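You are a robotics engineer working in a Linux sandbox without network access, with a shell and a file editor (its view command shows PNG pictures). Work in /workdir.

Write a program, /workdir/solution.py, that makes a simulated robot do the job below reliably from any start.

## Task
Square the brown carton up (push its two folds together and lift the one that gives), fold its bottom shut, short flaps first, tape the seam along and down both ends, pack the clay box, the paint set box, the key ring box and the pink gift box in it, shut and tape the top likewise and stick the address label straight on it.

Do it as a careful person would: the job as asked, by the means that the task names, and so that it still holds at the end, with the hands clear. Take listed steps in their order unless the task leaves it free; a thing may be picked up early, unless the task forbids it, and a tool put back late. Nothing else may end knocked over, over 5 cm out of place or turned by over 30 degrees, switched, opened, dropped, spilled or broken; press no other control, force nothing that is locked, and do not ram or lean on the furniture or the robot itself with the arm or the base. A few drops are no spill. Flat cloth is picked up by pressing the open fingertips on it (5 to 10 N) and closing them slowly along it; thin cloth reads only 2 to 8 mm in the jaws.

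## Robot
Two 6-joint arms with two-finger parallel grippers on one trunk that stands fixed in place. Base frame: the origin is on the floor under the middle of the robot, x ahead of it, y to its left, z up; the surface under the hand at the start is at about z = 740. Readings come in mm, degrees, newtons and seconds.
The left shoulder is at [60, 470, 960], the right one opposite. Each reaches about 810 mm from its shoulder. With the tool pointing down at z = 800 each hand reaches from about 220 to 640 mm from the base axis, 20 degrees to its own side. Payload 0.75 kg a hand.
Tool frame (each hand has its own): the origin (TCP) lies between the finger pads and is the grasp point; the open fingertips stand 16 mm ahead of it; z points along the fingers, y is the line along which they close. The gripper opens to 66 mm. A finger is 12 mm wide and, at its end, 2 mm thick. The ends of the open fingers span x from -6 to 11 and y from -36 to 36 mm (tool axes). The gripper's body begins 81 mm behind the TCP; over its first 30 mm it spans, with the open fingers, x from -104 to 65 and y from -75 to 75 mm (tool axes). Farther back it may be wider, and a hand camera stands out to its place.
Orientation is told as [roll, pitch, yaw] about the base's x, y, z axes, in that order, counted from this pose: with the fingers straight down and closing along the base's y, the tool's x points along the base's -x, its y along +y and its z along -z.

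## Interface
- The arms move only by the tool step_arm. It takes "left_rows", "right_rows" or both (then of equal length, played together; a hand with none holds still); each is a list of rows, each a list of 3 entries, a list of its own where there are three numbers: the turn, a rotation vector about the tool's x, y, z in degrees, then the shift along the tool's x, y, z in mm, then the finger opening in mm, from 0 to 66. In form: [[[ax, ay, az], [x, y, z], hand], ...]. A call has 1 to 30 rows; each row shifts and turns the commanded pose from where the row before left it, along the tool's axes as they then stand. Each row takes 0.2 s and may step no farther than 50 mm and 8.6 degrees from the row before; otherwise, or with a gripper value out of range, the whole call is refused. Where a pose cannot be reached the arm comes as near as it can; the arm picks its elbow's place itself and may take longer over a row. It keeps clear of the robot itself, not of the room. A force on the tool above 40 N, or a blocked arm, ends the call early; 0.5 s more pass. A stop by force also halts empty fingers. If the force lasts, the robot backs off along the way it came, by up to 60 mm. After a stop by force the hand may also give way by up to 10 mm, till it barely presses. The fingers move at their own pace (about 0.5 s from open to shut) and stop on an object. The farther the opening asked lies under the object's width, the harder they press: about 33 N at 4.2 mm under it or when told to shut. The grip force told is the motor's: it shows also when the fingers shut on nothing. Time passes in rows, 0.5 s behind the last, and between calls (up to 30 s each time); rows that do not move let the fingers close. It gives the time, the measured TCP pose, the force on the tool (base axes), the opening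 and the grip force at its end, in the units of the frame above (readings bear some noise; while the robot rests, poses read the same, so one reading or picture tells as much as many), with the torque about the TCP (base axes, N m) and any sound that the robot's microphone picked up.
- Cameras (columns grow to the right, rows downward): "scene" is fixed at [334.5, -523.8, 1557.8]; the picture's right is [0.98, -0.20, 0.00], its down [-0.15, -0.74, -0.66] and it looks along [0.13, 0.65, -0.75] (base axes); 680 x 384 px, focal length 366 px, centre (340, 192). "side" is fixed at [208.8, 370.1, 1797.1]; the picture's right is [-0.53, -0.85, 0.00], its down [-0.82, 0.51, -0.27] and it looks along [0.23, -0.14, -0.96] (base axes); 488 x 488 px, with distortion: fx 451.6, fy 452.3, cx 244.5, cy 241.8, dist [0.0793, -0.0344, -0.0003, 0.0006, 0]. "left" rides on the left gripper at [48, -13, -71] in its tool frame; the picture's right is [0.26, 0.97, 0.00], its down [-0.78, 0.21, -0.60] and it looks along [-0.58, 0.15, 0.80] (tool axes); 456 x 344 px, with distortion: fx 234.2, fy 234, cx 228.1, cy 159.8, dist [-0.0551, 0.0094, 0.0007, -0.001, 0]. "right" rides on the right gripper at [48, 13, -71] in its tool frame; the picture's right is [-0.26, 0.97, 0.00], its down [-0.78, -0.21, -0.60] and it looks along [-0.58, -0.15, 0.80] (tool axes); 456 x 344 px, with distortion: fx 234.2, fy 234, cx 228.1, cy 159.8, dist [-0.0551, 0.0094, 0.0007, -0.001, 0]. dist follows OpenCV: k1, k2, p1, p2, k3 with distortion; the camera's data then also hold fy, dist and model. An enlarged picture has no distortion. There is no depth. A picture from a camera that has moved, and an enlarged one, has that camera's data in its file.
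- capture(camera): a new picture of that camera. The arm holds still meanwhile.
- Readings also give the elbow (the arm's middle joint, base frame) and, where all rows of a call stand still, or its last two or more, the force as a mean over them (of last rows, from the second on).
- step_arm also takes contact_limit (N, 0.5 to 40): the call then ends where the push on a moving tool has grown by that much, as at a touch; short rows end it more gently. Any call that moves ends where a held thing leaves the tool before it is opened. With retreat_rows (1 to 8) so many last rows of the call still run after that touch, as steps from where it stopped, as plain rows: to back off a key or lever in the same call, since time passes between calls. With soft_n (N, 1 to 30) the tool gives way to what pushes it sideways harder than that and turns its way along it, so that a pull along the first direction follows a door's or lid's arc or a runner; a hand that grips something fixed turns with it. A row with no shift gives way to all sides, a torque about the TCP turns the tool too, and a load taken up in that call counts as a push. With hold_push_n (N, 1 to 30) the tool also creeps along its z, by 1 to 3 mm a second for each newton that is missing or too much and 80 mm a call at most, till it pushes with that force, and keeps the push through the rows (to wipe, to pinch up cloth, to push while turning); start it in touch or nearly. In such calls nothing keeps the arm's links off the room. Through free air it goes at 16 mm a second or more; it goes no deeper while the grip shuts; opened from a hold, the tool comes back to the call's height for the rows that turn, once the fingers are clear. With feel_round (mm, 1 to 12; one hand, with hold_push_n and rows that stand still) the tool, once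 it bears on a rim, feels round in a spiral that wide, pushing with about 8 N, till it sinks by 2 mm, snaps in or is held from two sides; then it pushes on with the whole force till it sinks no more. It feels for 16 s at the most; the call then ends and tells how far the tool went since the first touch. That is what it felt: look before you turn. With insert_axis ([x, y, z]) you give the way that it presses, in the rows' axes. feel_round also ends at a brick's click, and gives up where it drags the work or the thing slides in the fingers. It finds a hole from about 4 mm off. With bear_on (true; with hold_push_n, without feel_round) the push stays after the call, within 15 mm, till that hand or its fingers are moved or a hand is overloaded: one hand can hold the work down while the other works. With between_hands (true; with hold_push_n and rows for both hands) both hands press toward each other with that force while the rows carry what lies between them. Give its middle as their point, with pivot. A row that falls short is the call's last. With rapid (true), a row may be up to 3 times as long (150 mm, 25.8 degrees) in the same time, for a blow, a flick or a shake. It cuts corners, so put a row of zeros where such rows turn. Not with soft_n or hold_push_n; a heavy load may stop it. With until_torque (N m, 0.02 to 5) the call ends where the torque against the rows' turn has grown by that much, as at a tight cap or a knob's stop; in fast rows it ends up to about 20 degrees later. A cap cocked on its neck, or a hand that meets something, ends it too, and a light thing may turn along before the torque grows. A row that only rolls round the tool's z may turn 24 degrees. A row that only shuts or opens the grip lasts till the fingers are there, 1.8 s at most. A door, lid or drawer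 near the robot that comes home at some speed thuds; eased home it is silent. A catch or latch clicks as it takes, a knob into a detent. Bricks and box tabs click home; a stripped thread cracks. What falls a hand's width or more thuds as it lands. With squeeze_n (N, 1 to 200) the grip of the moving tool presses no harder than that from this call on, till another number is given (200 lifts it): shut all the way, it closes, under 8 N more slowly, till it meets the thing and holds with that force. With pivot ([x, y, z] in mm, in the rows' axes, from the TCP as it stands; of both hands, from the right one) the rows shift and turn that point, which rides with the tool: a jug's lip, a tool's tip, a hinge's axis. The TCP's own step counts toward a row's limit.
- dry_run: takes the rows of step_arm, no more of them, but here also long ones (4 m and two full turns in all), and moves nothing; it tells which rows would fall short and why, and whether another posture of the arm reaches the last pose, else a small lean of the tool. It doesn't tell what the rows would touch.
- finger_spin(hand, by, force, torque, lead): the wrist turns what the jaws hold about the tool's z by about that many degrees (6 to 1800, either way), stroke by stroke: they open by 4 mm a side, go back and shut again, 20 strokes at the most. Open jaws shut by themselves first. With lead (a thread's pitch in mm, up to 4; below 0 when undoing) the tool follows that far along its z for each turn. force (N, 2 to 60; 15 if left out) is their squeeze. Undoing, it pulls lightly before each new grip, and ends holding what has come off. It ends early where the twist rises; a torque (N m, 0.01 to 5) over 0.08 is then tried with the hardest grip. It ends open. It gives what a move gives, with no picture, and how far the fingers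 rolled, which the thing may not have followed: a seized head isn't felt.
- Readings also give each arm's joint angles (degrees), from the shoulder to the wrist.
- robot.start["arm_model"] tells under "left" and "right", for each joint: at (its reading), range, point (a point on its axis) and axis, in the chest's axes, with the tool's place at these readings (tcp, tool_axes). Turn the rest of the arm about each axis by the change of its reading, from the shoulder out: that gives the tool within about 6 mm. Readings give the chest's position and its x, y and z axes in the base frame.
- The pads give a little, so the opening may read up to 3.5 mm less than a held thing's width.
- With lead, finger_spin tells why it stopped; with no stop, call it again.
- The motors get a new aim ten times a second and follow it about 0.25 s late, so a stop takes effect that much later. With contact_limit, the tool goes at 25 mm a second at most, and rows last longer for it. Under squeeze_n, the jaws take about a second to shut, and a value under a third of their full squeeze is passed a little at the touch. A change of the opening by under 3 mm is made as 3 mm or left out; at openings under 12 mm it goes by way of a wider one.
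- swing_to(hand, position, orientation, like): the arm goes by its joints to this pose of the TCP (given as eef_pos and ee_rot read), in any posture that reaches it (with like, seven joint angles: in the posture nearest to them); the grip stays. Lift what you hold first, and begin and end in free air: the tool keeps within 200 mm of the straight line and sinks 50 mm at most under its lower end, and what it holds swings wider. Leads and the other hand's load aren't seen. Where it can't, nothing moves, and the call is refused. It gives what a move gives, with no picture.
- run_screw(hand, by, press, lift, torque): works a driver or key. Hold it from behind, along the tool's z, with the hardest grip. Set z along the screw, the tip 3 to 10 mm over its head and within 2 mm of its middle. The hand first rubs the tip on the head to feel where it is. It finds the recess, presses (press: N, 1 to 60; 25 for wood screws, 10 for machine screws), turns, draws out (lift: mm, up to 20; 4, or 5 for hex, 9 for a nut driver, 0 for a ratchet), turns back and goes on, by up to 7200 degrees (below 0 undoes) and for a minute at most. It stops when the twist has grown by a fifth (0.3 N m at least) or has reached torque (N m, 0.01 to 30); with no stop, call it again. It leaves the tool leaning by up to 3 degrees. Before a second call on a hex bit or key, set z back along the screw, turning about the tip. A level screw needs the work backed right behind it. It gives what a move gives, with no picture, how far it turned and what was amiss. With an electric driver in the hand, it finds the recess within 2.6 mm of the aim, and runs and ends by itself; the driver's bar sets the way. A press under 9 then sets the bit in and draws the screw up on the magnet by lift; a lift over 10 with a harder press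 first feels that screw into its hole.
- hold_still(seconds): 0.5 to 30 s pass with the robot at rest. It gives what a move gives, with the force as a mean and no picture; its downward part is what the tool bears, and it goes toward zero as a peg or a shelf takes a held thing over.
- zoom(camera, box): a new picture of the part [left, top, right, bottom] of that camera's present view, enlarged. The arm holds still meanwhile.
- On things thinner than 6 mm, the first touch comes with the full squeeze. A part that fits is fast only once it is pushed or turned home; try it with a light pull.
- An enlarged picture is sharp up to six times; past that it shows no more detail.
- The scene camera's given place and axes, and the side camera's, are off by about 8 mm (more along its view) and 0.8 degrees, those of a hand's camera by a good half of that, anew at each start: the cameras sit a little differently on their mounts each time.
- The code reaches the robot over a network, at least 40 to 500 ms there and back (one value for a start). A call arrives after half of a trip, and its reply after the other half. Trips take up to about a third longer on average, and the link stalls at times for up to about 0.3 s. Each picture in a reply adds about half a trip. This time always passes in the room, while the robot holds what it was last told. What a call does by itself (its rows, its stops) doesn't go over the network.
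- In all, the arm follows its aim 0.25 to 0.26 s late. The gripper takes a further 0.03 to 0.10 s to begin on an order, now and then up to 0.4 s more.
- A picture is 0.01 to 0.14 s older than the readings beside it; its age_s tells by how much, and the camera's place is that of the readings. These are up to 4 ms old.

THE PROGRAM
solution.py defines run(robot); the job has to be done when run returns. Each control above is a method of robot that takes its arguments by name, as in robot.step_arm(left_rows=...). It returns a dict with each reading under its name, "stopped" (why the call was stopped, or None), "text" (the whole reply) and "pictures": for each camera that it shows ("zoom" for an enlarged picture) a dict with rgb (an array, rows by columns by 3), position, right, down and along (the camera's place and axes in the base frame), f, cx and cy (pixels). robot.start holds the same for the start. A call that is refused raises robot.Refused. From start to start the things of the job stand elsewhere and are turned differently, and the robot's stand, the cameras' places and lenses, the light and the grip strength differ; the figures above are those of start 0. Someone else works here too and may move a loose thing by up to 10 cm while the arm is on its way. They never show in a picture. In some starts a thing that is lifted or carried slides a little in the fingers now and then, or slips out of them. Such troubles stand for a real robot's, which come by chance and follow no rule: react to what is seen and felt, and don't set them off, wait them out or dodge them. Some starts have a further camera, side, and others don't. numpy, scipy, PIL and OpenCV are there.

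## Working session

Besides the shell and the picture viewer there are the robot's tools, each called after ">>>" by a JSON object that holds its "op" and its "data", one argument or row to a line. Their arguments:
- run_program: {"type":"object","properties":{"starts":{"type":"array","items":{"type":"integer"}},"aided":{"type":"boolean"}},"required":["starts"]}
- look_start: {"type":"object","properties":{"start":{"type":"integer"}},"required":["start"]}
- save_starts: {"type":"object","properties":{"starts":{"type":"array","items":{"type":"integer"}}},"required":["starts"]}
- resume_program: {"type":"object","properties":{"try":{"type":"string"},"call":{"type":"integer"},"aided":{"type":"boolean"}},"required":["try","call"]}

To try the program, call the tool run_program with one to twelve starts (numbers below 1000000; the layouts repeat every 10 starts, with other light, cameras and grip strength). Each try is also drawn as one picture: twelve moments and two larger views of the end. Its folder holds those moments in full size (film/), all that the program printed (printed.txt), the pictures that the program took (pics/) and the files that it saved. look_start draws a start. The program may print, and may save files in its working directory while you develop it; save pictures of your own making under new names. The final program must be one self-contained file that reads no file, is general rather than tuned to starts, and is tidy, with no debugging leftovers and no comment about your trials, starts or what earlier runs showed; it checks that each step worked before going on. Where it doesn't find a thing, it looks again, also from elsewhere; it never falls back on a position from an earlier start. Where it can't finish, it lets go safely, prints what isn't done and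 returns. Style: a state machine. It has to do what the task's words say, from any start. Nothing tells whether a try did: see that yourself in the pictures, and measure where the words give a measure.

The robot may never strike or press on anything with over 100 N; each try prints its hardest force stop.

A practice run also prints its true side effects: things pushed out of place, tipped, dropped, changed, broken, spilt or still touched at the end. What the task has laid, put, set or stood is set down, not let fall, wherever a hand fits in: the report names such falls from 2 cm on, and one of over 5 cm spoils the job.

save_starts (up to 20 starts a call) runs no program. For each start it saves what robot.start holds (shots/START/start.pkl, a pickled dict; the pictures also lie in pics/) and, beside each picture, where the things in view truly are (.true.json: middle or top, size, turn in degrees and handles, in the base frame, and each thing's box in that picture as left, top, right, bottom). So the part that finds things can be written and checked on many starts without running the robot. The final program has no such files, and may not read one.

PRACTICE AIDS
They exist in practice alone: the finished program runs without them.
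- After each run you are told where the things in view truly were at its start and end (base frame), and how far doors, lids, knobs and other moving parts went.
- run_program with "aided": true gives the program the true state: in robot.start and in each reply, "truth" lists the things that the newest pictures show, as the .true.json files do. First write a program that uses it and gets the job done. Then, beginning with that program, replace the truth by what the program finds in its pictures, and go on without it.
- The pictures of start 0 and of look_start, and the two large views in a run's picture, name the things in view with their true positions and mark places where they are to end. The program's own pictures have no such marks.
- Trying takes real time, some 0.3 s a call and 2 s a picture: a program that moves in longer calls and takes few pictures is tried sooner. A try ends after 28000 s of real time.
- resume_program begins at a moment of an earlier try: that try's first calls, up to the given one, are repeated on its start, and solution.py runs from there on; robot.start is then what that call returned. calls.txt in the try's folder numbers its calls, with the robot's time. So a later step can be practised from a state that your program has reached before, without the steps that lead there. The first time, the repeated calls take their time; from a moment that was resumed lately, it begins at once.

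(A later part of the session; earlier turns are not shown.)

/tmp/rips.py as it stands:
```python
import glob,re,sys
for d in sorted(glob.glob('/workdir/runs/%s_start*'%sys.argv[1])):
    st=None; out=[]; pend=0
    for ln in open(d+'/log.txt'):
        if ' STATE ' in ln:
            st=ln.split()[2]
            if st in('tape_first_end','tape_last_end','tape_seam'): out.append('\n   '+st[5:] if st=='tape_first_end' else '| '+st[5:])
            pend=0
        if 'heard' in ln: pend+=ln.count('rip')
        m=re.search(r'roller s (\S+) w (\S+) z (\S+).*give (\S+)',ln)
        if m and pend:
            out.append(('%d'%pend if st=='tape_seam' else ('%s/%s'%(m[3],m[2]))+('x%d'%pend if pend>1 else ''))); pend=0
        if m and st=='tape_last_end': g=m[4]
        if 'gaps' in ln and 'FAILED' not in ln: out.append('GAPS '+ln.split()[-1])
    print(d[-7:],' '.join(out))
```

>>> {"op": "run_program", "data": {
  "starts": [80,81,82,83,84,85,86,87,88,89],
  "aided": true
}}

```text
start 80: the program ran to its end; ended at 1053 s after 555 calls; force stops 0; side effects: none; picture: runs/116_start80/film.png
truly, at the start (base frame, mm): brown carton middle [430.0, 100.0, 742.0], turned -90.0 degrees; clay box middle [522.0, 544.0, 765.0], turned 9.0 degrees; brown carton inside top [385.0, 100.0, 818.0], turned -90.0 degrees; paint set box middle [530.0, 464.0, 763.0], turned 2.0 degrees; key ring box middle [538.0, 385.0, 761.0], turned 12.0 degrees; pink gift box middle [545.0, 305.0, 767.0], turned -1.0 degrees; address label middle [469.0, -250.0, 815.0], turned -90.0 degrees; order ware board middle [529.0, 424.0, 744.0], turned 6.0 degrees; brown carton back bottom flap middle [341.0, -50.0, 751.0], turned to 0.0 degrees (shut 90.0, open 0.0); brown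 carton front bottom flap middle [341.0, 100.0, 742.0], turned to 0.0 degrees (shut 90.0, open 0.0); door lever middle [89.0, 671.0, 1021.0], turned to -0.0 degrees (shut 0.0, open 40.0); brown carton back wall middle [430.0, -50.0, 751.0], turned to 178.0 degrees (shut 90.0, open 0.0); brown carton left bottom flap middle [345.0, 135.0, 748.0], turned to 0.0 degrees (shut 90.0, open 0.0); brown carton left wall middle [430.0, 135.0, 748.0], turned to 2.0 degrees (shut 90.0, open 0.0); brown carton back top flap middle [519.0, -50.0, 751.0], turned to 0.0 degrees (shut 90.0, open 0.0); brown carton left top flap middle [515.0, 135.0, 748.0], turned to 0.0 degrees (shut 90.0, open 0.0)
truly, at the end (base frame, mm): brown carton middle [374.0, -93.0, 792.0], turned 140.0 degrees; address label middle [413.0, -47.0, 845.0], turned -129.0 degrees; brown carton front top flap middle [399.0, -64.0, 843.0], turned to 90.5 degrees (shut 90.0, open 0.0); brown carton back top flap middle [444.0, -2.0, 843.0], turned to 90.7 degrees (shut 90.0, open 0.0); brown carton left top flap middle [477.0, -82.0, 831.0], turned to 102.3 degrees (shut 90.0, open 0.0); brown carton right top flap middle [365.0, 17.0, 829.0], turned to 105.0 degrees (shut 90.0, open 0.0); brown carton left wall middle [506.0, -105.0, 792.0], turned to 87.5 degrees (shut 90.0, open 0.0); brown carton back wall middle [469.0, 28.0, 792.0], turned to 92.5 degrees (shut 90.0, open 0.0); brown carton right wall middle [336.0, 40.0, 792.0], turned to 87.5 degrees (shut 90.0, open 0.0); label feeder middle [495.0, -250.0, 777.0], turned -90.0 degrees; red tape gun middle [454.0, -407.0, 769.0], turned -1.0 degrees
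truly, parts that move: brown carton back bottom flap turns from 90 (shut) to 0 (open) degrees: 0 at the start, -3.7 to 90.8 on the way, 90 at the end; brown carton front bottom flap turns from 90 (shut) to 0 (open) degrees: 0 at the start, -3.5 to 90.8 on the way, 90 at the end; door lever turns from 0 (shut) to 40 (open) degrees: -0 at the start, -0 to -0 on the way, -0 at the end; brown carton back wall turns from 90 (shut) to 0 (open) degrees: 178 at the start, 72.2 to 178 on the way, 92.5 at the end; brown carton left bottom flap turns from 90 (shut) to 0 (open) degrees: 0 at the start, -0.9 to 172 on the way, 89.7 at the end; brown carton left wall turns from 90 (shut) to 0 (open) degrees: 2 at the start, 2 to 107.8 on the way, 87.5 at the end; brown carton back top flap turns from 90 (shut) to 0 (open) degrees: 0 at the start, -112.9 to 90.8 on the way, 90.7 at the end; brown carton left top flap turns from 90 (shut) to 0 (open) degrees: 0 at the start, 0 to 172 on the way, 102.3 at the end
All done.
ended in press_label

start 81: the program ran to its end; ended at 1073 s after 563 calls; force stops 0; side effects: none; picture: runs/116_start81/film.png
truly, at the start (base frame, mm): brown carton middle [430.0, 100.0, 742.0], turned -90.0 degrees; clay box middle [464.0, 557.0, 765.0], turned -4.0 degrees; brown carton inside top [385.0, 100.0, 818.0], turned -90.0 degrees; paint set box middle [453.0, 478.0, 763.0], turned -11.0 degrees; key ring box middle [443.0, 399.0, 761.0], turned -1.0 degrees; pink gift box middle [433.0, 319.0, 767.0], turned -14.0 degrees; address label middle [469.0, -250.0, 815.0], turned -90.0 degrees; red tape gun middle [454.0, -405.0, 769.0], turned 0.0 degrees; order ware board middle [443.0, 439.0, 744.0], turned -7.0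 degrees; door lever middle [89.0, 671.0, 1021.0], turned to -0.0 degrees (shut 0.0, open 40.0); orange t-shirt middle [694.0, -658.0, 772.0], its own corners (two of the hem, then the upper outer ends) [[689.0, -579.0, 741.0], [698.0, -651.0, 741.0], [596.0, -708.0, 741.0], [771.0, -604.0, 741.0]], the middle of its top edge [672.0, -742.0, 745.0], 21% lying open; label feeder middle [495.0, -250.0, 777.0], turned -90.0 degrees; brown carton left bottom flap middle [345.0, 135.0, 748.0], turned to 0.0 degrees (shut 90.0, open 0.0); brown carton left wall middle [430.0, 135.0, 748.0], turned to 2.0 degrees (shut 90.0, open 0.0); brown carton front bottom flap middle [341.0, 100.0, 742.0], turned to 0.0 degrees (shut 90.0, open 0.0); brown carton left top flap middle [515.0, 135.0, 748.0], turned to 0.0 degrees (shut 90.0, open 0.0)
truly, at the end (base frame, mm): brown carton middle [378.0, -94.0, 792.0], turned 140.0 degrees; address label middle [416.0, -51.0, 845.0], turned -130.0 degrees; brown carton front top flap middle [403.0, -65.0, 843.0], turned to 90.4 degrees (shut 90.0, open 0.0); brown carton back top flap middle [447.0, -2.0, 843.0], turned to 90.6 degrees (shut 90.0, open 0.0); brown carton left top flap middle [481.0, -82.0, 832.0], turned to 101.1 degrees (shut 90.0, open 0.0); brown carton right top flap middle [369.0, 15.0, 832.0], turned to 101.4 degrees (shut 90.0, open 0.0); brown carton left wall middle [511.0, -105.0, 792.0], turned to 87.5 degrees (shut 90.0, open 0.0); brown carton back wall middle [472.0, 28.0, 792.0], turned to 92.5 degrees (shut 90.0, open 0.0); brown carton right wall middle [339.0, 38.0, 792.0], turned to 87.5 degrees (shut 90.0, open 0.0); label feeder middle [495.0, -250.0, 777.0], turned -90.0 degrees; red tape gun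 middle [451.0, -409.0, 769.0], turned -1.0 degrees
truly, parts that move: door lever turns from 0 (shut) to 40 (open) degrees: -0 at the start, -0 to -0 on the way, -0 at the end; brown carton left bottom flap turns from 90 (shut) to 0 (open) degrees: 0 at the start, 0 to 172 on the way, 89.7 at the end; brown carton left wall turns from 90 (shut) to 0 (open) degrees: 2 at the start, 2 to 109.8 on the way, 87.5 at the end; brown carton front bottom flap turns from 90 (shut) to 0 (open) degrees: 0 at the start, -3.3 to 90.9 on the way, 90 at the end; brown carton left top flap turns from 90 (shut) to 0 (open) degrees: 0 at the start, 0 to 172 on the way, 101.1 at the end; brown carton front top flap turns from 90 (shut) to 0 (open) degrees: 0 at the start, -119.6 to 90.6 on the way, 90.4 at the end; brown carton back bottom flap turns from 90 (shut) to 0 (open) degrees: 0 at the start, -3 to 90.9 on the way, 90 at the end; brown carton back wall turns from 90 (shut) to 0 (open) degrees: 178 at the start, 70.2 to 178 on the way, 92.5 at the end
All done.
ended in press_label

start 82: the program ran to its end; ended at 1018 s after 546 calls; force stops 0; side effects: none; picture: runs/116_start82/film.png
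truly, at the start (base frame, mm): brown carton middle [448.0, 87.0, 742.0], turned -97.0 degrees; clay box middle [449.0, 291.0, 765.0], turned 175.0 degrees; brown carton inside top [404.0, 92.0, 818.0], turned -97.0 degrees; paint set box middle [460.0, 370.0, 763.0], turned 168.0 degrees; key ring box middle [471.0, 449.0, 761.0], turned 178.0 degrees; pink gift box middle [482.0, 528.0, 767.0], turned 165.0 degrees; address label middle [481.0, -255.0, 815.0], turned -96.0 degrees; brown carton back bottom flap middle [342.0, -51.0, 751.0], turned to 0.0 degrees (shut 90.0, open 0.0); order ware board middle [471.0, 409.0, 744.0], turned 172.0 degrees; brown carton back wall middle [430.0, -62.0, 751.0], turned to 178.0 degrees (shut 90.0, open 0.0); brown carton front bottom flap middle [360.0, 98.0, 742.0], turned to 0.0 degrees (shut 90.0, open 0.0); brown carton left bottom flap middle [368.0, 132.0, 748.0], turned to 0.0 degrees (shut 90.0, open 0.0); brown carton left wall middle [452.0, 122.0, 748.0], turned to 2.0 degrees (shut 90.0, open 0.0); brown carton back top flap middle [518.0, -73.0, 751.0], turned to 0.0 degrees (shut 90.0, open 0.0); brown carton front top flap middle [536.0, 76.0, 742.0], turned to 0.0 degrees (shut 90.0, open 0.0); brown carton left top flap middle [537.0, 111.0, 748.0], turned to 0.0 degrees (shut 90.0, open 0.0)
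truly, at the end (base frame, mm): brown carton middle [375.0, -98.0, 792.0], turned 140.0 degrees; address label middle [413.0, -53.0, 845.0], turned -129.0 degrees; brown carton front top flap middle [400.0, -69.0, 843.0], turned to 90.4 degrees (shut 90.0, open 0.0); brown carton back top flap middle [444.0, -5.0, 843.0], turned to 90.7 degrees (shut 90.0, open 0.0); brown carton left top flap middle [478.0, -85.0, 831.0], turned to 101.6 degrees (shut 90.0, open 0.0); brown carton right top flap middle [365.0, 12.0, 830.0], turned to 103.5 degrees (shut 90.0, open 0.0); brown carton left wall middle [508.0, -108.0, 792.0], turned to 87.5 degrees (shut 90.0, open 0.0); brown carton back wall middle [468.0, 24.0, 792.0], turned to 92.5 degrees (shut 90.0, open 0.0); brown carton right wall middle [336.0, 35.0, 792.0], turned to 87.5 degrees (shut 90.0, open 0.0); label feeder middle [507.0, -258.0, 777.0], turned -96.0 degrees; red tape gun middle [454.0, -436.0, 769.0], turned -4.0 degrees
truly, parts that move: brown carton back bottom flap turns from 90 (shut) to 0 (open) degrees: 0 at the start, -4.1 to 90.7 on the way, 90 at the end; brown carton back wall turns from 90 (shut) to 0 (open) degrees: 178 at the start, 72.6 to 178 on the way, 92.5 at the end; brown carton front bottom flap turns from 90 (shut) to 0 (open) degrees: 0 at the start, 0 to 90.7 on the way, 90 at the end; brown carton left bottom flap turns from 90 (shut) to 0 (open) degrees: 0 at the start, -0.1 to 172 on the way, 89.7 at the end; brown carton left wall turns from 90 (shut) to 0 (open) degrees: 2 at the start, 2 to 107.4 on the way, 87.5 at the end; brown carton back top flap turns from 90 (shut) to 0 (open) degrees: 0 at the start, -110.7 to 90.7 on the way, 90.7 at the end; brown carton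 front top flap turns from 90 (shut) to 0 (open) degrees: 0 at the start, -117.7 to 90.6 on the way, 90.4 at the end; brown carton left top flap turns from 90 (shut) to 0 (open) degrees: 0 at the start, 0 to 172 on the way, 101.6 at the end
All done.
ended in press_label

start 83: the program ran to its end; ended at 1095 s after 568 calls; force stops 0; side effects: none; picture: runs/116_start83/film.png
truly, at the start (base frame, mm): clay box middle [467.0, 301.0, 765.0], turned -167.0 degrees; brown carton inside top [417.0, 117.0, 818.0], turned -106.0 degrees; paint set box middle [453.0, 380.0, 763.0], turned -174.0 degrees; key ring box middle [439.0, 458.0, 761.0], turned -164.0 degrees; pink gift box middle [425.0, 537.0, 767.0], turned -177.0 degrees; address label middle [423.0, -260.0, 815.0], turned -94.0 degrees; red tape gun middle [457.0, -412.0, 769.0], turned -2.0 degrees; order ware board middle [451.0, 420.0, 744.0], turned -170.0 degrees; brown carton left bottom flap middle [387.0, 162.0, 748.0], turned to 0.0 degrees (shut 90.0, open 0.0); orange t-shirt middle [694.0, -658.0, 772.0], its own corners (two of the hem, then the upper outer ends) [[689.0, -579.0, 741.0], [698.0, -651.0, 741.0], [596.0, -708.0, 741.0], [771.0, -604.0, 741.0]], the middle of its top edge [672.0, -742.0, 745.0], 21% lying open; brown carton front bottom flap middle [374.0, 129.0, 742.0], turned to 0.0 degrees (shut 90.0, open 0.0); brown carton left wall middle [469.0, 139.0, 748.0], turned to 2.0 degrees (shut 90.0, open 0.0); label feeder middle [449.0, -262.0, 777.0], turned -94.0 degrees; brown carton left top flap middle [551.0, 116.0, 748.0], turned to 0.0 degrees (shut 90.0, open 0.0); brown carton front top flap middle [545.0, 82.0, 742.0], turned to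 0.0 degrees (shut 90.0, open 0.0); carton leaflet middle [751.0, 322.0, 873.0], turned -89.0 degrees
truly, at the end (base frame, mm): brown carton middle [376.0, -105.0, 792.0], turned 140.0 degrees; address label middle [414.0, -65.0, 845.0], turned -130.0 degrees; brown carton front top flap middle [400.0, -76.0, 843.0], turned to 90.5 degrees (shut 90.0, open 0.0); brown carton back top flap middle [446.0, -13.0, 843.0], turned to 90.7 degrees (shut 90.0, open 0.0); brown carton left top flap middle [479.0, -94.0, 832.0], turned to 101.4 degrees (shut 90.0, open 0.0); brown carton right top flap middle [367.0, 5.0, 830.0], turned to 104.1 degrees (shut 90.0, open 0.0); brown carton left wall middle [508.0, -117.0, 792.0], turned to 87.5 degrees (shut 90.0, open 0.0); brown carton back wall middle [471.0, 16.0, 792.0], turned to 92.5 degrees (shut 90.0, open 0.0); brown carton right wall middle [338.0, 28.0, 792.0], turned to 87.5 degrees (shut 90.0, open 0.0); label feeder middle [449.0, -262.0, 777.0], turned -94.0 degrees; red tape gun middle [459.0, -415.0, 769.0], turned -3.0 degrees
truly, parts that move: brown carton left bottom flap turns from 90 (shut) to 0 (open) degrees: 0 at the start, -0.7 to 172 on the way, 89.7 at the end; brown carton front bottom flap turns from 90 (shut) to 0 (open) degrees: 0 at the start, 0 to 90.8 on the way, 90 at the end; brown carton left wall turns from 90 (shut) to 0 (open) degrees: 2 at the start, 2 to 106.9 on the way, 87.5 at the end; brown carton left top flap turns from 90 (shut) to 0 (open) degrees: 0 at the start, 0 to 172 on the way, 101.4 at the end; brown carton front top flap turns from 90 (shut) to 0 (open) degrees: 0 at the start, -120 to 90.6 on the way, 90.5 at the end; door lever turns from 0 (shut) to 40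 (open) degrees: -0 at the start, -0 to -0 on the way, -0 at the end; brown carton back bottom flap turns from 90 (shut) to 0 (open) degrees: 0 at the start, -4.5 to 90.8 on the way, 90 at the end; brown carton back wall turns from 90 (shut) to 0 (open) degrees: 178 at the start, 73.1 to 178 on the way, 92.5 at the end
All done.
ended in press_label

start 84: the program ran to its end; ended at 1058 s after 570 calls; force stops 0; side effects: none; picture: runs/116_start84/film.png
truly, at the start (base frame, mm): brown carton middle [430.0, 100.0, 742.0], turned -90.0 degrees; clay box middle [341.0, 411.0, 765.0], turned 111.0 degrees; brown carton inside top [385.0, 100.0, 818.0], turned -90.0 degrees; paint set box middle [417.0, 436.0, 763.0], turned 104.0 degrees; key ring box middle [493.0, 461.0, 761.0], turned 114.0 degrees; pink gift box middle [568.0, 487.0, 767.0], turned 101.0 degrees; address label middle [469.0, -250.0, 815.0], turned -90.0 degrees; brown carton back bottom flap middle [341.0, -50.0, 751.0], turned to 0.0 degrees (shut 90.0, open 0.0); order ware board middle [456.0, 444.0, 744.0], turned 108.0 degrees; brown carton front bottom flap middle [341.0, 100.0, 742.0], turned to 0.0 degrees (shut 90.0, open 0.0); brown carton back wall middle [430.0, -50.0, 751.0], turned to 178.0 degrees (shut 90.0, open 0.0); brown carton left bottom flap middle [345.0, 135.0, 748.0], turned to 0.0 degrees (shut 90.0, open 0.0); brown carton left wall middle [430.0, 135.0, 748.0], turned to 2.0 degrees (shut 90.0, open 0.0); brown carton back top flap middle [519.0, -50.0, 751.0], turned to 0.0 degrees (shut 90.0, open 0.0); door lever middle [89.0, 671.0, 1021.0], turned to -0.0 degrees (shut 0.0, open 40.0); brown carton front top flap middle [519.0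, 100.0, 742.0], turned to 0.0 degrees (shut 90.0, open 0.0)
truly, at the end (base frame, mm): brown carton middle [378.0, -99.0, 792.0], turned 141.0 degrees; address label middle [415.0, -50.0, 845.0], turned -129.0 degrees; brown carton front top flap middle [402.0, -69.0, 843.0], turned to 90.5 degrees (shut 90.0, open 0.0); brown carton back top flap middle [446.0, -6.0, 843.0], turned to 90.7 degrees (shut 90.0, open 0.0); brown carton left top flap middle [481.0, -86.0, 832.0], turned to 101.2 degrees (shut 90.0, open 0.0); brown carton right top flap middle [367.0, 11.0, 830.0], turned to 104.5 degrees (shut 90.0, open 0.0); brown carton left wall middle [511.0, -108.0, 792.0], turned to 87.5 degrees (shut 90.0, open 0.0); brown carton back wall middle [470.0, 24.0, 792.0], turned to 92.5 degrees (shut 90.0, open 0.0); brown carton right wall middle [337.0, 33.0, 792.0], turned to 87.5 degrees (shut 90.0, open 0.0); label feeder middle [495.0, -250.0, 777.0], turned -90.0 degrees; red tape gun middle [458.0, -405.0, 769.0], turned -2.0 degrees
truly, parts that move: brown carton back bottom flap turns from 90 (shut) to 0 (open) degrees: 0 at the start, -2.7 to 90.8 on the way, 90 at the end; brown carton front bottom flap turns from 90 (shut) to 0 (open) degrees: 0 at the start, 0 to 90.8 on the way, 90 at the end; brown carton back wall turns from 90 (shut) to 0 (open) degrees: 178 at the start, 71.9 to 178 on the way, 92.5 at the end; brown carton left bottom flap turns from 90 (shut) to 0 (open) degrees: 0 at the start, -0.1 to 172 on the way, 89.7 at the end; brown carton left wall turns from 90 (shut) to 0 (open) degrees: 2 at the start, 2 to 108.1 on the way, 87.5 at the end; brown carton back top flap turns from 90 (shut) to 0 (open) degrees: 0 at the start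, -111.2 to 90.8 on the way, 90.7 at the end; door lever turns from 0 (shut) to 40 (open) degrees: -0 at the start, -0 to -0 on the way, -0 at the end; brown carton front top flap turns from 90 (shut) to 0 (open) degrees: 0 at the start, -119 to 90.6 on the way, 90.5 at the end
All done.
ended in press_label

start 85: the program ran to its end; ended at 875 s after 466 calls; force stops 6, the hardest at 40 N; side effects: carton front top is still touched; ca gun does not stay where it was left; picture: runs/116_start85/film.png
truly, at the start (base frame, mm): brown carton middle [480.0, 100.0, 742.0], turned -90.0 degrees; clay box middle [461.0, 574.0, 765.0], turned 0.0 degrees; brown carton inside top [435.0, 100.0, 818.0], turned -90.0 degrees; paint set box middle [458.0, 494.0, 763.0], turned -7.0 degrees; key ring box middle [454.0, 414.0, 761.0], turned 3.0 degrees; pink gift box middle [451.0, 334.0, 767.0], turned -10.0 degrees; address label middle [519.0, -250.0, 815.0], turned -90.0 degrees; brown carton back bottom flap middle [391.0, -50.0, 751.0], turned to 0.0 degrees (shut 90.0, open 0.0); brown carton front bottom flap middle [391.0, 100.0, 742.0], turned to 0.0 degrees (shut 90.0, open 0.0); brown carton left bottom flap middle [395.0, 135.0, 748.0], turned to 0.0 degrees (shut 90.0, open 0.0); brown carton right bottom flap middle [395.0, -85.0, 744.0], turned to -0.0 degrees (shut 90.0, open 0.0); brown carton back wall middle [480.0, -50.0, 751.0], turned to 178.0 degrees (shut 90.0, open 0.0); brown carton left wall middle [480.0, 135.0, 748.0], turned to 2.0 degrees (shut 90.0, open 0.0); order ware board middle [451.0, 454.0, 744.0], turned -3.0 degrees; brown carton back top flap middle [569.0, -50.0, 751.0], turned to 0.0 degrees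 (shut 90.0, open 0.0); brown carton front top flap middle [569.0, 100.0, 742.0], turned to 0.0 degrees (shut 90.0, open 0.0)
truly, at the end (base frame, mm): brown carton middle [380.0, -72.0, 792.0], turned 141.0 degrees; clay box middle [448.0, 20.0, 763.0], turned -40.0 degrees; paint set box middle [408.0, -37.0, 761.0], turned -39.0 degrees; key ring box middle [412.0, -32.0, 787.0], turned -39.0 degrees; pink gift box middle [447.0, 14.0, 797.0], turned -37.0 degrees; address label middle [519.0, -250.0, 815.0], turned -90.0 degrees; brown carton right top flap middle [369.0, 38.0, 833.0], turned to 99.0 degrees (shut 90.0, open 0.0); brown carton back top flap middle [454.0, 32.0, 871.0], turned to 43.8 degrees (shut 90.0, open 0.0); brown carton front top flap middle [399.0, -48.0, 867.0], turned to 51.5 degrees (shut 90.0, open 0.0); brown carton right wall middle [338.0, 60.0, 792.0], turned to 87.4 degrees (shut 90.0, open 0.0); brown carton back wall middle [471.0, 52.0, 792.0], turned to 92.6 degrees (shut 90.0, open 0.0); brown carton left top flap middle [483.0, -57.0, 834.0], turned to 98.3 degrees (shut 90.0, open 0.0); brown carton right bottom flap middle [369.0, 37.0, 745.0], turned to 89.7 degrees (shut 90.0, open 0.0); red tape gun middle [663.0, -247.0, 824.0], turned 104.0 degrees; brown carton left wall middle [513.0, -79.0, 792.0], turned to 87.4 degrees (shut 90.0, open 0.0); brown carton left bottom flap middle [482.0, -57.0, 745.0], turned to 89.7 degrees (shut 90.0, open 0.0)
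truly, parts that move: brown carton back bottom flap turns from 90 (shut) to 0 (open) degrees: 0 at the start, -3.2 to 90.8 on the way, 90 at the end; brown carton front bottom flap turns from 90 (shut) to 0 (open) degrees: 0 at the start, 0 to 90.8 on the way, 90 at the end; brown carton left bottom flap turns from 90 (shut) to 0 (open) degrees: 0 at the start, -0.2 to 172 on the way, 89.7 at the end; brown carton right bottom flap turns from 90 (shut) to 0 (open) degrees: -0 at the start, -0.1 to 172 on the way, 89.7 at the end; brown carton back wall turns from 90 (shut) to 0 (open) degrees: 178 at the start, 70.4 to 178 on the way, 92.6 at the end; brown carton left wall turns from 90 (shut) to 0 (open) degrees: 2 at the start, 2 to 109.6 on the way, 87.4 at the end; brown carton back top flap turns from 90 (shut) to 0 (open) degrees: 0 at the start, -115.7 to 90.5 on the way, 43.8 at the end; brown carton front top flap turns from 90 (shut) to 0 (open) degrees: 0 at the start, -118.5 to 90.7 on the way, 51.5 at the end
tape_first_end: stopped in row 7 (right hand): the force on the tool passed its limit at 40 N (the readings are from after the stop); the commanded pose is now the measured one
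recover: stopped in row 5 (right hand): the force on the tool passed its limit at 40 N (the readings are from after the stop); the commanded pose is now the measured one
recover: stopped in row 5 (right hand): the force on the tool passed its limit at 40 N (the readings are from after the stop); the commanded pose is now the measured one
recover: stopped in row 6 (right hand): the force on the tool passed its limit at 40 N (the readings are from after the stop); the commanded pose is now the measured one
recover: stopped in row 5 (right hand): the force on the tool passed its limit at 40 N (the readings are from after the stop); the commanded pose is now the measured one
recover: stopped in row 6 (right hand): the force on the tool passed its limit at 40 N (the readings are from after the stop); the commanded pose is now the measured one
Not done: shut and tape its top; stick the label on
ended in recover

start 86: the program ran to its end; ended at 537 s after 317 calls; force stops 5, the hardest at 49 N; side effects: none; picture: runs/116_start86/film.png
truly, at the start (base frame, mm): brown carton middle [430.0, 100.0, 742.0], turned -90.0 degrees; clay box middle [433.0, 285.0, 765.0], turned 179.0 degrees; brown carton inside top [385.0, 100.0, 818.0], turned -90.0 degrees; paint set box middle [439.0, 364.0, 763.0], turned 172.0 degrees; key ring box middle [445.0, 444.0, 761.0], turned -178.0 degrees; pink gift box middle [451.0, 524.0, 767.0], turned 169.0 degrees; address label middle [469.0, -250.0, 815.0], turned -90.0 degrees; brown carton back bottom flap middle [341.0, -50.0, 751.0], turned to 0.0 degrees (shut 90.0, open 0.0); order ware board middle [447.0, 404.0, 744.0], turned 176.0 degrees; brown carton right bottom flap middle [345.0, -85.0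, 744.0], turned to -0.0 degrees (shut 90.0, open 0.0); brown carton front bottom flap middle [341.0, 100.0, 742.0], turned to 0.0 degrees (shut 90.0, open 0.0); brown carton back wall middle [430.0, -50.0, 751.0], turned to 178.0 degrees (shut 90.0, open 0.0); brown carton left bottom flap middle [345.0, 135.0, 748.0], turned to 0.0 degrees (shut 90.0, open 0.0); brown carton left wall middle [430.0, 135.0, 748.0], turned to 2.0 degrees (shut 90.0, open 0.0); brown carton back top flap middle [519.0, -50.0, 751.0], turned to 0.0 degrees (shut 90.0, open 0.0); brown carton front top flap middle [519.0, 100.0, 742.0], turned to 0.0 degrees (shut 90.0, open 0.0)
truly, at the end (base frame, mm): brown carton middle [411.0, 77.0, 742.0], turned -96.0 degrees; clay box middle [417.0, 253.0, 765.0], turned 179.0 degrees; paint set box middle [439.0, 365.0, 763.0], turned 172.0 degrees; key ring box middle [445.0, 445.0, 761.0], turned -178.0 degrees; pink gift box middle [451.0, 524.0, 767.0], turned 169.0 degrees; address label middle [469.0, -250.0, 815.0], turned -90.0 degrees; brown carton back bottom flap middle [315.0, 16.0, 878.0], turned to 0.0 degrees (shut 90.0, open 0.0); brown carton back wall middle [403.0, 7.0, 878.0], turned to 118.3 degrees (shut 90.0, open 0.0); brown carton back top flap middle [492.0, -3.0, 878.0], turned to 0.0 degrees (shut 90.0, open 0.0); brown carton left bottom flap middle [335.0, 161.0, 810.0], turned to 1.2 degrees (shut 90.0, open 0.0); brown carton right bottom flap middle [311.0, -60.0, 809.0], turned to -0.0 degrees (shut 90.0, open 0.0); brown carton right wall middle [395.0, -69.0, 809.0], turned to 61.7 degrees (shut 90.0, open 0.0); brown carton left wall middle [419.0, 153.0, 811.0], turned to 61.7 degrees (shut 90.0, open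 0.0); brown carton right top flap middle [480.0, -78.0, 809.0], turned to -0.0 degrees (shut 90.0, open 0.0); brown carton left top flap middle [504.0, 144.0, 811.0], turned to 0.0 degrees (shut 90.0, open 0.0); brown carton front bottom flap middle [323.0, 87.0, 742.0], turned to 0.8 degrees (shut 90.0, open 0.0)
truly, parts that move: brown carton back bottom flap turns from 90 (shut) to 0 (open) degrees: 0 at the start, 0 to 0 on the way, 0 at the end; brown carton right bottom flap turns from 90 (shut) to 0 (open) degrees: -0 at the start, -0 to -0 on the way, -0 at the end; brown carton front bottom flap turns from 90 (shut) to 0 (open) degrees: 0 at the start, 0 to 1.1 on the way, 0.8 at the end; brown carton back wall turns from 90 (shut) to 0 (open) degrees: 178 at the start, 79.9 to 178 on the way, 118.3 at the end; brown carton left bottom flap turns from 90 (shut) to 0 (open) degrees: 0 at the start, 0 to 1.3 on the way, 1.2 at the end; brown carton left wall turns from 90 (shut) to 0 (open) degrees: 2 at the start, 2 to 100.1 on the way, 61.7 at the end; brown carton back top flap turns from 90 (shut) to 0 (open) degrees: 0 at the start, 0 to 0 on the way, 0 at the end; brown carton front top flap turns from 90 (shut) to 0 (open) degrees: 0 at the start, 0 to 0.2 on the way, 0.1 at the end
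square: stopped in row 16 (left hand): the force on the tool passed its limit at 40 N (the readings are from after the stop); the commanded pose is now the measured one
square: stopped in row 14 (left hand): the force on the tool passed its limit at 49 N (the readings are from after the stop); the commanded pose is now the measured one
square: stopped in row 1 (left hand): the force on the tool passed its limit at 42 N (the readings are from after the stop); the commanded pose is now the measured one
square: stopped in row 17 (left hand): the force on the tool passed its limit at 41 N (the readings are from after the stop); the commanded pose is now the measured one
square: stopped in row 1 (left hand): the force on the tool passed its limit at 47 N (the readings are from after the stop); the commanded pose is now the measured one
Not done: square the carton up; shut and tape its bottom; pack the boxes; shut and tape its top; stick the label on
ended in slide

start 87: the program ran to its end; ended at 1309 s after 725 calls; force stops 0; side effects: none; picture: runs/116_start87/film.png
truly, at the start (base frame, mm): brown carton middle [449.0, 87.0, 742.0], turned -80.0 degrees; clay box middle [425.0, 521.0, 765.0], turned 31.0 degrees; brown carton inside top [405.0, 80.0, 818.0], turned -80.0 degrees; paint set box middle [463.0, 450.0, 763.0], turned 24.0 degrees; key ring box middle [502.0, 380.0, 761.0], turned 34.0 degrees; pink gift box middle [540.0, 310.0, 767.0], turned 21.0 degrees; address label middle [440.0, -253.0, 815.0], turned -91.0 degrees; brown carton back bottom flap middle [388.0, -76.0, 751.0], turned to 0.0 degrees (shut 90.0, open 0.0); brown carton front bottom flap middle [362.0, 72.0, 742.0], turned to 0.0 degrees (shut 90.0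, open 0.0); brown carton back wall middle [475.0, -60.0, 751.0], turned to 178.0 degrees (shut 90.0, open 0.0); brown carton left bottom flap middle [359.0, 107.0, 748.0], turned to 0.0 degrees (shut 90.0, open 0.0); order ware board middle [478.0, 413.0, 744.0], turned 28.0 degrees; brown carton left wall middle [443.0, 122.0, 748.0], turned to 2.0 degrees (shut 90.0, open 0.0); brown carton back top flap middle [563.0, -45.0, 751.0], turned to 0.0 degrees (shut 90.0, open 0.0); label feeder middle [466.0, -253.0, 777.0], turned -91.0 degrees; brown carton front top flap middle [537.0, 103.0, 742.0], turned to 0.0 degrees (shut 90.0, open 0.0)
truly, at the end (base frame, mm): brown carton middle [375.0, -94.0, 792.0], turned 140.0 degrees; address label middle [412.0, -49.0, 845.0], turned -130.0 degrees; red tape gun middle [460.0, -423.0, 769.0], turned -5.0 degrees; order ware board middle [478.0, 413.0, 744.0], turned 28.0 degrees; label feeder middle [466.0, -253.0, 777.0], turned -91.0 degrees; brown carton front top flap middle [399.0, -65.0, 843.0], turned to 90.6 degrees (shut 90.0, open 0.0)
truly, parts that move: brown carton back bottom flap turns from 90 (shut) to 0 (open) degrees: 0 at the start, -3 to 90.7 on the way, 90 at the end; brown carton front bottom flap turns from 90 (shut) to 0 (open) degrees: 0 at the start, -1.5 to 90.6 on the way, 90 at the end; brown carton back wall turns from 90 (shut) to 0 (open) degrees: 178 at the start, 72.2 to 178 on the way, 92.5 at the end; brown carton left bottom flap turns from 90 (shut) to 0 (open) degrees: 0 at the start, -1.2 to 172 on the way, 89.7 at the end; brown carton left wall turns from 90 (shut) to 0 (open) degrees: 2 at the start, 2 to 107.8 on the way, 87.5 at the end; brown carton back top flap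 turns from 90 (shut) to 0 (open) degrees: 0 at the start, -114.1 to 90.8 on the way, 90.7 at the end; brown carton front top flap turns from 90 (shut) to 0 (open) degrees: 0 at the start, -118.3 to 90.8 on the way, 90.6 at the end; door lever turns from 0 (shut) to 40 (open) degrees: -0 at the start, -0 to -0 on the way, -0 at the end
inspect_tape: the tape has gaps
press_label: step_arm was refused: the controller broke the call off; the robot may have moved
press_label: the right wrist would flip at [362. -26. 895.]
press_label: the right wrist would flip at [362. -26. 895.]
press_label: the right wrist would flip at [362. -26. 895.]
press_label: the right wrist would flip at [362. -26. 895.]
Not done: stick the label on
ended in recover

start 88: the program ran to its end; ended at 1324 s after 723 calls; force stops 0; side effects: key ring box was let fall 2 cm into its place; picture: runs/116_start88/film.png
truly, at the start (base frame, mm): brown carton middle [380.0, 100.0, 742.0], turned -90.0 degrees; clay box middle [383.0, 292.0, 765.0], turned 176.0 degrees; brown carton inside top [335.0, 100.0, 818.0], turned -90.0 degrees; paint set box middle [392.0, 372.0, 763.0], turned 169.0 degrees; key ring box middle [402.0, 451.0, 761.0], turned 179.0 degrees; pink gift box middle [412.0, 531.0, 767.0], turned 166.0 degrees; address label middle [419.0, -250.0, 815.0], turned -90.0 degrees; order ware board middle [402.0, 411.0, 744.0], turned 173.0 degrees; brown carton back bottom flap middle [291.0, -50.0, 751.0], turned to 0.0 degrees (shut 90.0, open 0.0); brown carton back wall middle [380.0, -50.0, 751.0], turned to 178.0 degrees (shut 90.0, open 0.0); brown carton front bottom flap middle [291.0, 100.0, 742.0], turned to 0.0 degrees (shut 90.0, open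 0.0); brown carton left bottom flap middle [295.0, 135.0, 748.0], turned to 0.0 degrees (shut 90.0, open 0.0); brown carton left wall middle [380.0, 135.0, 748.0], turned to 2.0 degrees (shut 90.0, open 0.0); brown carton back top flap middle [469.0, -50.0, 751.0], turned to 0.0 degrees (shut 90.0, open 0.0); brown carton front top flap middle [469.0, 100.0, 742.0], turned to 0.0 degrees (shut 90.0, open 0.0); brown carton left top flap middle [465.0, 135.0, 748.0], turned to 0.0 degrees (shut 90.0, open 0.0)
truly, at the end (base frame, mm): brown carton middle [370.0, -97.0, 792.0], turned 140.0 degrees; address label middle [410.0, -51.0, 845.0], turned -130.0 degrees; brown carton front top flap middle [395.0, -67.0, 843.0], turned to 90.4 degrees (shut 90.0, open 0.0); brown carton back top flap middle [440.0, -4.0, 843.0], turned to 90.5 degrees (shut 90.0, open 0.0); brown carton left top flap middle [473.0, -85.0, 832.0], turned to 100.6 degrees (shut 90.0, open 0.0); brown carton right top flap middle [362.0, 13.0, 833.0], turned to 98.5 degrees (shut 90.0, open 0.0); brown carton left wall middle [503.0, -108.0, 792.0], turned to 87.5 degrees (shut 90.0, open 0.0); brown carton back wall middle [465.0, 25.0, 792.0], turned to 92.5 degrees (shut 90.0, open 0.0); brown carton right wall middle [332.0, 36.0, 792.0], turned to 87.5 degrees (shut 90.0, open 0.0); label feeder middle [445.0, -250.0, 777.0], turned -90.0 degrees; red tape gun middle [402.0, -406.0, 769.0], turned -2.0 degrees
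truly, parts that move: brown carton back bottom flap turns from 90 (shut) to 0 (open) degrees: 0 at the start, -2.5 to 90.7 on the way, 90 at the end; brown carton back wall turns from 90 (shut) to 0 (open) degrees: 178 at the start, 72.6 to 178 on the way, 92.5 at the end; brown carton front bottom flap turns from 90 (shut) to 0 (open) degrees: 0 at the start, -1.5 to 90.7 on the way, 90 at the end; brown carton left bottom flap turns from 90 (shut) to 0 (open) degrees: 0 at the start, -0.4 to 172 on the way, 89.7 at the end; brown carton left wall turns from 90 (shut) to 0 (open) degrees: 2 at the start, 2 to 107.4 on the way, 87.5 at the end; brown carton back top flap turns from 90 (shut) to 0 (open) degrees: 0 at the start, -111.2 to 90.6 on the way, 90.5 at the end; brown carton front top flap turns from 90 (shut) to 0 (open) degrees: 0 at the start, -117.8 to 90.6 on the way, 90.4 at the end; brown carton left top flap turns from 90 (shut) to 0 (open) degrees: 0 at the start, -0.2 to 172 on the way, 100.6 at the end
inspect_tape: the tape has gaps
All done.
ended in press_label

start 89: the program ran to its end; ended at 1129 s after 558 calls; force stops 0; side effects: none; picture: runs/116_start89/film.png
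truly, at the start (base frame, mm): brown carton middle [430.0, 100.0, 742.0], turned -90.0 degrees; clay box middle [344.0, 476.0, 765.0], turned 67.0 degrees; brown carton inside top [385.0, 100.0, 818.0], turned -90.0 degrees; paint set box middle [415.0, 441.0, 763.0], turned 60.0 degrees; key ring box middle [487.0, 406.0, 761.0], turned 70.0 degrees; pink gift box middle [559.0, 370.0, 767.0], turned 57.0 degrees; address label middle [469.0, -250.0, 815.0], turned -90.0 degrees; order ware board middle [449.0, 419.0, 744.0], turned 64.0 degrees; brown carton back bottom flap middle [341.0, -50.0, 751.0], turned to 0.0 degrees (shut 90.0, open 0.0); brown carton back wall middle [430.0, -50.0, 751.0], turned to 178.0 degrees (shut 90.0, open 0.0); brown carton left bottom flap middle [345.0, 135.0, 748.0], turned to 0.0 degrees (shut 90.0, open 0.0); brown carton front bottom flap middle [341.0, 100.0, 742.0], turned to 0.0 degrees (shut 90.0, open 0.0); brown carton left wall middle [430.0, 135.0, 748.0], turned to 2.0 degrees (shut 90.0, open 0.0); brown carton left top flap middle [515.0, 135.0, 748.0], turned to 0.0 degrees (shut 90.0, open 0.0); brown carton back top flap middle [519.0, -50.0, 751.0], turned to 0.0 degrees (shut 90.0, open 0.0); brown carton front top flap middle [519.0, 100.0, 742.0], turned to 0.0 degrees (shut 90.0, open 0.0)
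truly, at the end (base frame, mm): brown carton middle [375.0, -97.0, 792.0], turned 140.0 degrees; address label middle [412.0, -52.0, 845.0], turned -130.0 degrees; brown carton front top flap middle [400.0, -68.0, 843.0], turned to 90.4 degrees (shut 90.0, open 0.0); brown carton back top flap middle [445.0, -5.0, 843.0], turned to 90.7 degrees (shut 90.0, open 0.0); brown carton left top flap middle [478.0, -86.0, 831.0], turned to 101.7 degrees (shut 90.0, open 0.0); brown carton right top flap middle [366.0, 13.0, 830.0], turned to 103.8 degrees (shut 90.0, open 0.0); brown carton left wall middle [508.0, -109.0, 792.0], turned to 87.5 degrees (shut 90.0, open 0.0); brown carton back wall middle [469.0, 24.0, 792.0], turned to 92.5 degrees (shut 90.0, open 0.0); brown carton right wall middle [337.0, 35.0, 792.0], turned to 87.5 degrees (shut 90.0, open 0.0); label feeder middle [495.0, -250.0, 777.0], turned -90.0 degrees; red tape gun middle [452.0, -410.0, 769.0], turned -4.0 degrees
truly, parts that move: brown carton back bottom flap turns from 90 (shut) to 0 (open) degrees: 0 at the start, -4 to 90.7 on the way, 90 at the end; brown carton back wall turns from 90 (shut) to 0 (open) degrees: 178 at the start, 71 to 178 on the way, 92.5 at the end; brown carton left bottom flap turns from 90 (shut) to 0 (open) degrees: 0 at the start, -0.2 to 172 on the way, 89.7 at the end; brown carton front bottom flap turns from 90 (shut) to 0 (open) degrees: 0 at the start, -0.9 to 90.6 on the way, 90 at the end; brown carton left wall turns from 90 (shut) to 0 (open) degrees: 2 at the start, 2 to 109 on the way, 87.5 at the end; brown carton left top flap turns from 90 (shut) to 0 (open) degrees: 0 at the start, 0 to 172 on the way, 101.7 at the end; brown carton back top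 flap turns from 90 (shut) to 0 (open) degrees: 0 at the start, -116.4 to 90.8 on the way, 90.7 at the end; brown carton front top flap turns from 90 (shut) to 0 (open) degrees: 0 at the start, -119.5 to 90.7 on the way, 90.4 at the end
All done.
ended in press_label
```

```bash
cd /workdir/dev; python3 /tmp/rips.py 116; echo; awk '/STATE fetch_gun/{c++} c>=2' ../runs/116_start85/log.txt | head -60 | cut -c1-190
```

```text
start80 
   first_end -48/4 -41/-6 -18/5 | seam 1 2 7 | last_end -13/8 -22/-3 -40/8 GAPS 0 
   first_end -47/5 -40/-6 -18/5 | seam 1 3 6 | last_end -12/7 -20/-3 -39/7 GAPS 0
start81 
   first_end -47/5 -39/-5 -19/4 | seam 1 2 7 | last_end -12/7 -20/-4 -49/-3 GAPS 0 
   first_end -46/5 -41/-6 -17/6 | seam 1 2 7 | last_end -13/8 -19/-4 -50/-4 GAPS 0
start82 
   first_end -50/5 -41/-5 -18/5 | seam 1 2 7 | last_end -12/7 -21/-3 -49/-2 GAPS 0 
   first_end -50/5 -41/-6 -17/6 | seam 3 7 | last_end -21/-3 -24/8 -50/-3 GAPS 0
start83 
   first_end -47/5 -41/-5 -19/6 | seam 1 2 7 | last_end -13/8 -20/-3 -17/7 -51/-3 -34/2 GAPS 0 
   first_end -47/5 -41/-6 -16/5 | seam 1 2 7 | last_end -12/8 -21/-3 -16/8 -24/7 -48/-3 GAPS 0
start84 
   first_end -49/5 -30/5 -12/4 | seam 1 2 7 | last_end -12/6 -18/-4 -18/5 -20/5 -50/-5 GAPS 0 
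   first_end -48/4 -42/-6 -12/6 -19/-5 | seam 1 2 5 | last_end -13/8 -18/-3 -18/7 -23/8 -50/-4 GAPS 0
start85 
   first_end -48/5 -41/-6 -18/4 | seam 1 2 5 1 | last_end -13/6 -25/6 -37/8 GAPS 0 
   first_end -47/5 -30/7 -14/7 -18/-5
start86 
start87 
   first_end -47/4 -39/-5 -17/5 | seam 3 5 | last_end -13/8 -21/-2 -35/-2 -31/-4 -39/8 GAPS 2 
   first_end -46/6 -30/5 -17/7 | seam 1 2 7 | last_end -13/9 -21/-2 -50/-2 GAPS 0 
   first_end -50/4 -30/5 -15/6 -19/-7 | seam 3 6 | last_end -11/6 -22/-4 -19/7 -52/-4 GAPS 0
start88 
   first_end -45/5 -40/-6 -14/5 | seam 3 5 | last_end -13/6 -22/7 -39/8 GAPS 2 
   first_end -46/5 -37/-6 -16/6 | seam 1 2 7 | last_end -11/6 -20/-2 -37/8 GAPS 0 
   first_end -46/4 -39/-5 -27/7 -16/6 | seam 1 3 6 | last_end -11/9 -29/9 -50/-2 GAPS 0
start89 
   first_end -49/6 -31/4 -19/4 | seam 1 2 7 | last_end -12/7 -21/-2 -39/6 GAPS 0 
   first_end -49/4 -40/-5 -19/4 | seam 1 2 7 | last_end -12/6 -19/-2 -37/9 -48/-1 GAPS 0

411 STATE fetch_gun t 786.0 tries 0
413    fit 1 [ 455.6 -422.1   -2.1  767.6] doubt [0.6 0.2 0.2 1.6] share 0.98 116
413    note tape gun [ 455.6 -422.1   -2.1  767.6] [505.0, -405.0, 769.0] -2.0
415   L1638 r e[ 0.8  0.4 -0.1] o43.9 F[1 0 4] q[113  35]
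416   L1640 r e[ 0.4  0.3 -0.5] o21.8 F[2 0 7] q[113  35]
418   L1644 r e[-0.6  1.3 -1.8] o21.8 F[-9  4 -2] q[71 99]
419   L1646 r e[ 1.3  0.1 -5. ] o21.8 F[  3  -1 -10] q[ 68 102]
420   L1647 r e[ 1.1  2.4 -2.8] o21.8 F[12  4 -1] q[84 15]
421 STATE tape_first_end t 816.5 tries 0
422   L1686 r e[-0.4 -0.2  2. ] o21.8 F[-12  -3  -4] q[ 85 -39]
423    fit 1 [ 82.2  -5.8 -15.   -0. ] doubt [0.3 0.5 0.9 0.1] share 0.62 117
424    grasp [ 82.2  -5.8 -15.    0. ] true [ 82.6  -2.8 -12.   -0.4   3.1] o 21.8 grip 33.4
425   L1668 r e[-2.2  2.4  3.6] o21.8 F[-15  -2   2] q[ 66 -55]
425       roller s -140 w -0 z -44 aim [-143.  -47.  -54.] push 0.0 F 0.5 give 0.0 dq [ 0.2 -0.7 -0.2] o 21.8  
426   L1672 r e[ 0.7 -0.1 -3.3] o21.8 F[ 19   2 -12] q[ 68 -54]
426       roller s -125 w 5 z -49 aim [-125.  -47.  -54.] push 2.0 F 2.0 give 0.0 dq [0.  0.4 0.4] o 21.8  
427   NOTE heard: rip
427   L1675 r e[ 0.5  0.2 -3. ] o21.8 F[ 21   0 -13] q[ 69 -54]
427       roller s -124 w 5 z -47 aim [-124.   -45.6  -54. ] push 5.6 F 5.5 give 0.0 dq [0.  0.4 0.4] o 21.8  RIP
428   L1680 r e[-1.8  2.   1.5] o21.8 F[-13  -2   0] q[ 68 -54]
429   L1672 r e[ 0.4  0.8 -4.3] o21.8 F[ 19   3 -14] q[ 70 -56]
429       roller s -125 w -6 z -43 aim [-124.9  -38.8  -55.6] push 2.0 F 2.0 give 0.0 dq [0.  0.6 0.5] o 21.8  
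430   L1675 r e[ 0.7 -0.2 -4.3] o21.8 F[ 17  -1 -14] q[ 71 -56]
430       roller s -125 w -6 z -41 aim [-123.9  -37.4  -55.6] push 5.6 F 5.7 give 0.0 dq [-0.1  0.6  0.2] o 21.8  
431   L1680 r e[0.2 2.  3.3] o21.8 F[-14  -2   1] q[ 69 -56]
432   L1672 r e[0.5 1.8 3.8] o21.8 F[14  0 -9] q[ 67 -54]
432       roller s -125 w 7 z -27 aim [-125.1  -30.6  -57.2] push 2.0 F 1.6 give 0.0 dq [ 0.2 -0.2  0.3] o 21.8  
433   NOTE heard: rip
433   L1675 r e[0.5 1.9 3.4] o21.8 F[-6 -4  1] q[ 67 -55]
433       roller s -123 w 7 z -30 aim [-124.1  -34.4  -57.2] push 5.6 F 5.2 give 0.0 dq [ 0.2 -0.2  0.7] o 21.8  RIP
434   L1680 r e[ 0.3 -0.8  4.6] o21.8 F[-15  -2   1] q[ 66 -55]
435   L1672 r e[-0.8 -1.1 -3.6] o21.8 F[ 19   2 -14] q[ 70 -56]
435       roller s -125 w -7 z -31 aim [-124.6  -27.6  -58.8] push 2.0 F 2.2 give 0.0 dq [-0.1  0.2 -0.3] o 21.8  
436   L1675 r e[-0.4 -0.9 -5.2] o21.8 F[ 20  -1 -13] q[ 70 -56]
436       roller s -124 w -6 z -30 aim [-123.6  -25.   -58.8] push 5.6 F 5.8 give 0.0 dq [-0.1  0.5 -0.4] o 21.8  
437   L1680 r e[0.2 0.8 3.4] o21.8 F[-13  -1   1] q[ 68 -56]
438   L1672 r e[0.  2.2 4.6] o21.8 F[14  0 -9] q[ 66 -55]
438       roller s -124 w 5 z -14 aim [-124.8  -18.2  -60.4] push 2.0 F 1.7 give 0.0 dq [ 0.1 -0.2  0.9] o 21.8  
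439   NOTE heard: rip
439   L1675 r e[0.9 1.7 7.2] o21.8 F[ 3 -4  1] q[ 66 -55]
439       roller s -123 w 7 z -14 aim [-123.8  -21.8  -60.4] push 5.6 F 5.3 give 0.0 dq [ 0.1 -0.5  0.6] o 21.8  RIP
440   L1675 r e[1.3 1.1 6.5] o21.8 F[ 2 -4  0] q[ 66 -55]
440       roller s -123 w 7 z -18 aim [-123.4  -25.   -60.4] push 5.6 F 5.4 give 0.0 dq [ 0.1 -0.4  0.8] o 21.8  
441   L1680 r e[-1.   2.8  4.7] o21.8 F[-13  -2   1] q[ 65 -55]
442   L1672 r e[ 0.2 -0.7 -3.8] o21.8 F[ 21   2 -14] q[ 68 -57]
442       roller s -125 w -6 z -21 aim [-124.1  -18.2  -62. ] push 2.0 F 2.2 give 0.0 dq [-0.1  0.5  0. ] o 21.8  
443   NOTE heard: rip
443   L1675 r e[ 1.1 -0.6 -4.7] o21.8 F[ 15  -1 -13] q[ 68 -56]
443       roller s -124 w -5 z -18 aim [-123.1  -13.1  -62. ] push 5.6 F 5.7 give 0.0 dq [-0.1  0.7 -0.4] o 21.8  RIP
444   L1675 r e[ 0.9 -0.1 -3.8] o21.8 F[ 19  -1 -15] q[ 68 -56]
444       roller s -125 w -5 z -16 aim [-123.3  -10.   -62. ] push 5.6 F 5.7 give 0.0 dq [-0.   0.6 -0.6] o 21.8  
445   L1680 r e[0.8 3.1 4.1] o21.8 F[-14  -2   2] q[ 67 -56]
446   L1681 r e[ 0.3 -0.1  3. ] o21.8 F[-15  -2   1] q[ 65 -56]
447 !! step_arm Stopped stopped in row 7 (right hand): the force on the tool passed its limit at 40 N (the readings are from after the stop); the commanded pose is now the measured one [('l'
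447   L1690 r e[0. 0. 0.] o21.8 F[-12  -2   0] q[ 69 -57]
447 FAILED tape_first_end Stopped('stopped in row 7 (right hand): the force on the tool passed its limit at 40 N (the readings are from after the stop); the commanded pose is now the measure
447 STATE recover t 850.6 tries 0
448 !! step_arm Stopped stopped in row 5 (right hand): the force on the tool passed its limit at 40 N (the readings are from after the stop); the commanded pose is now the measured one [('l'
448   L1942 r e[0. 0. 0.] o21.8 F[ 2 -1 -2] q[ 66 -55]
448 FAILED recover Stopped('stopped in row 5 (right hand): the force on the tool passed its limit at 40 N (the readings are from after the stop); the commanded pose is now the measured one')
```

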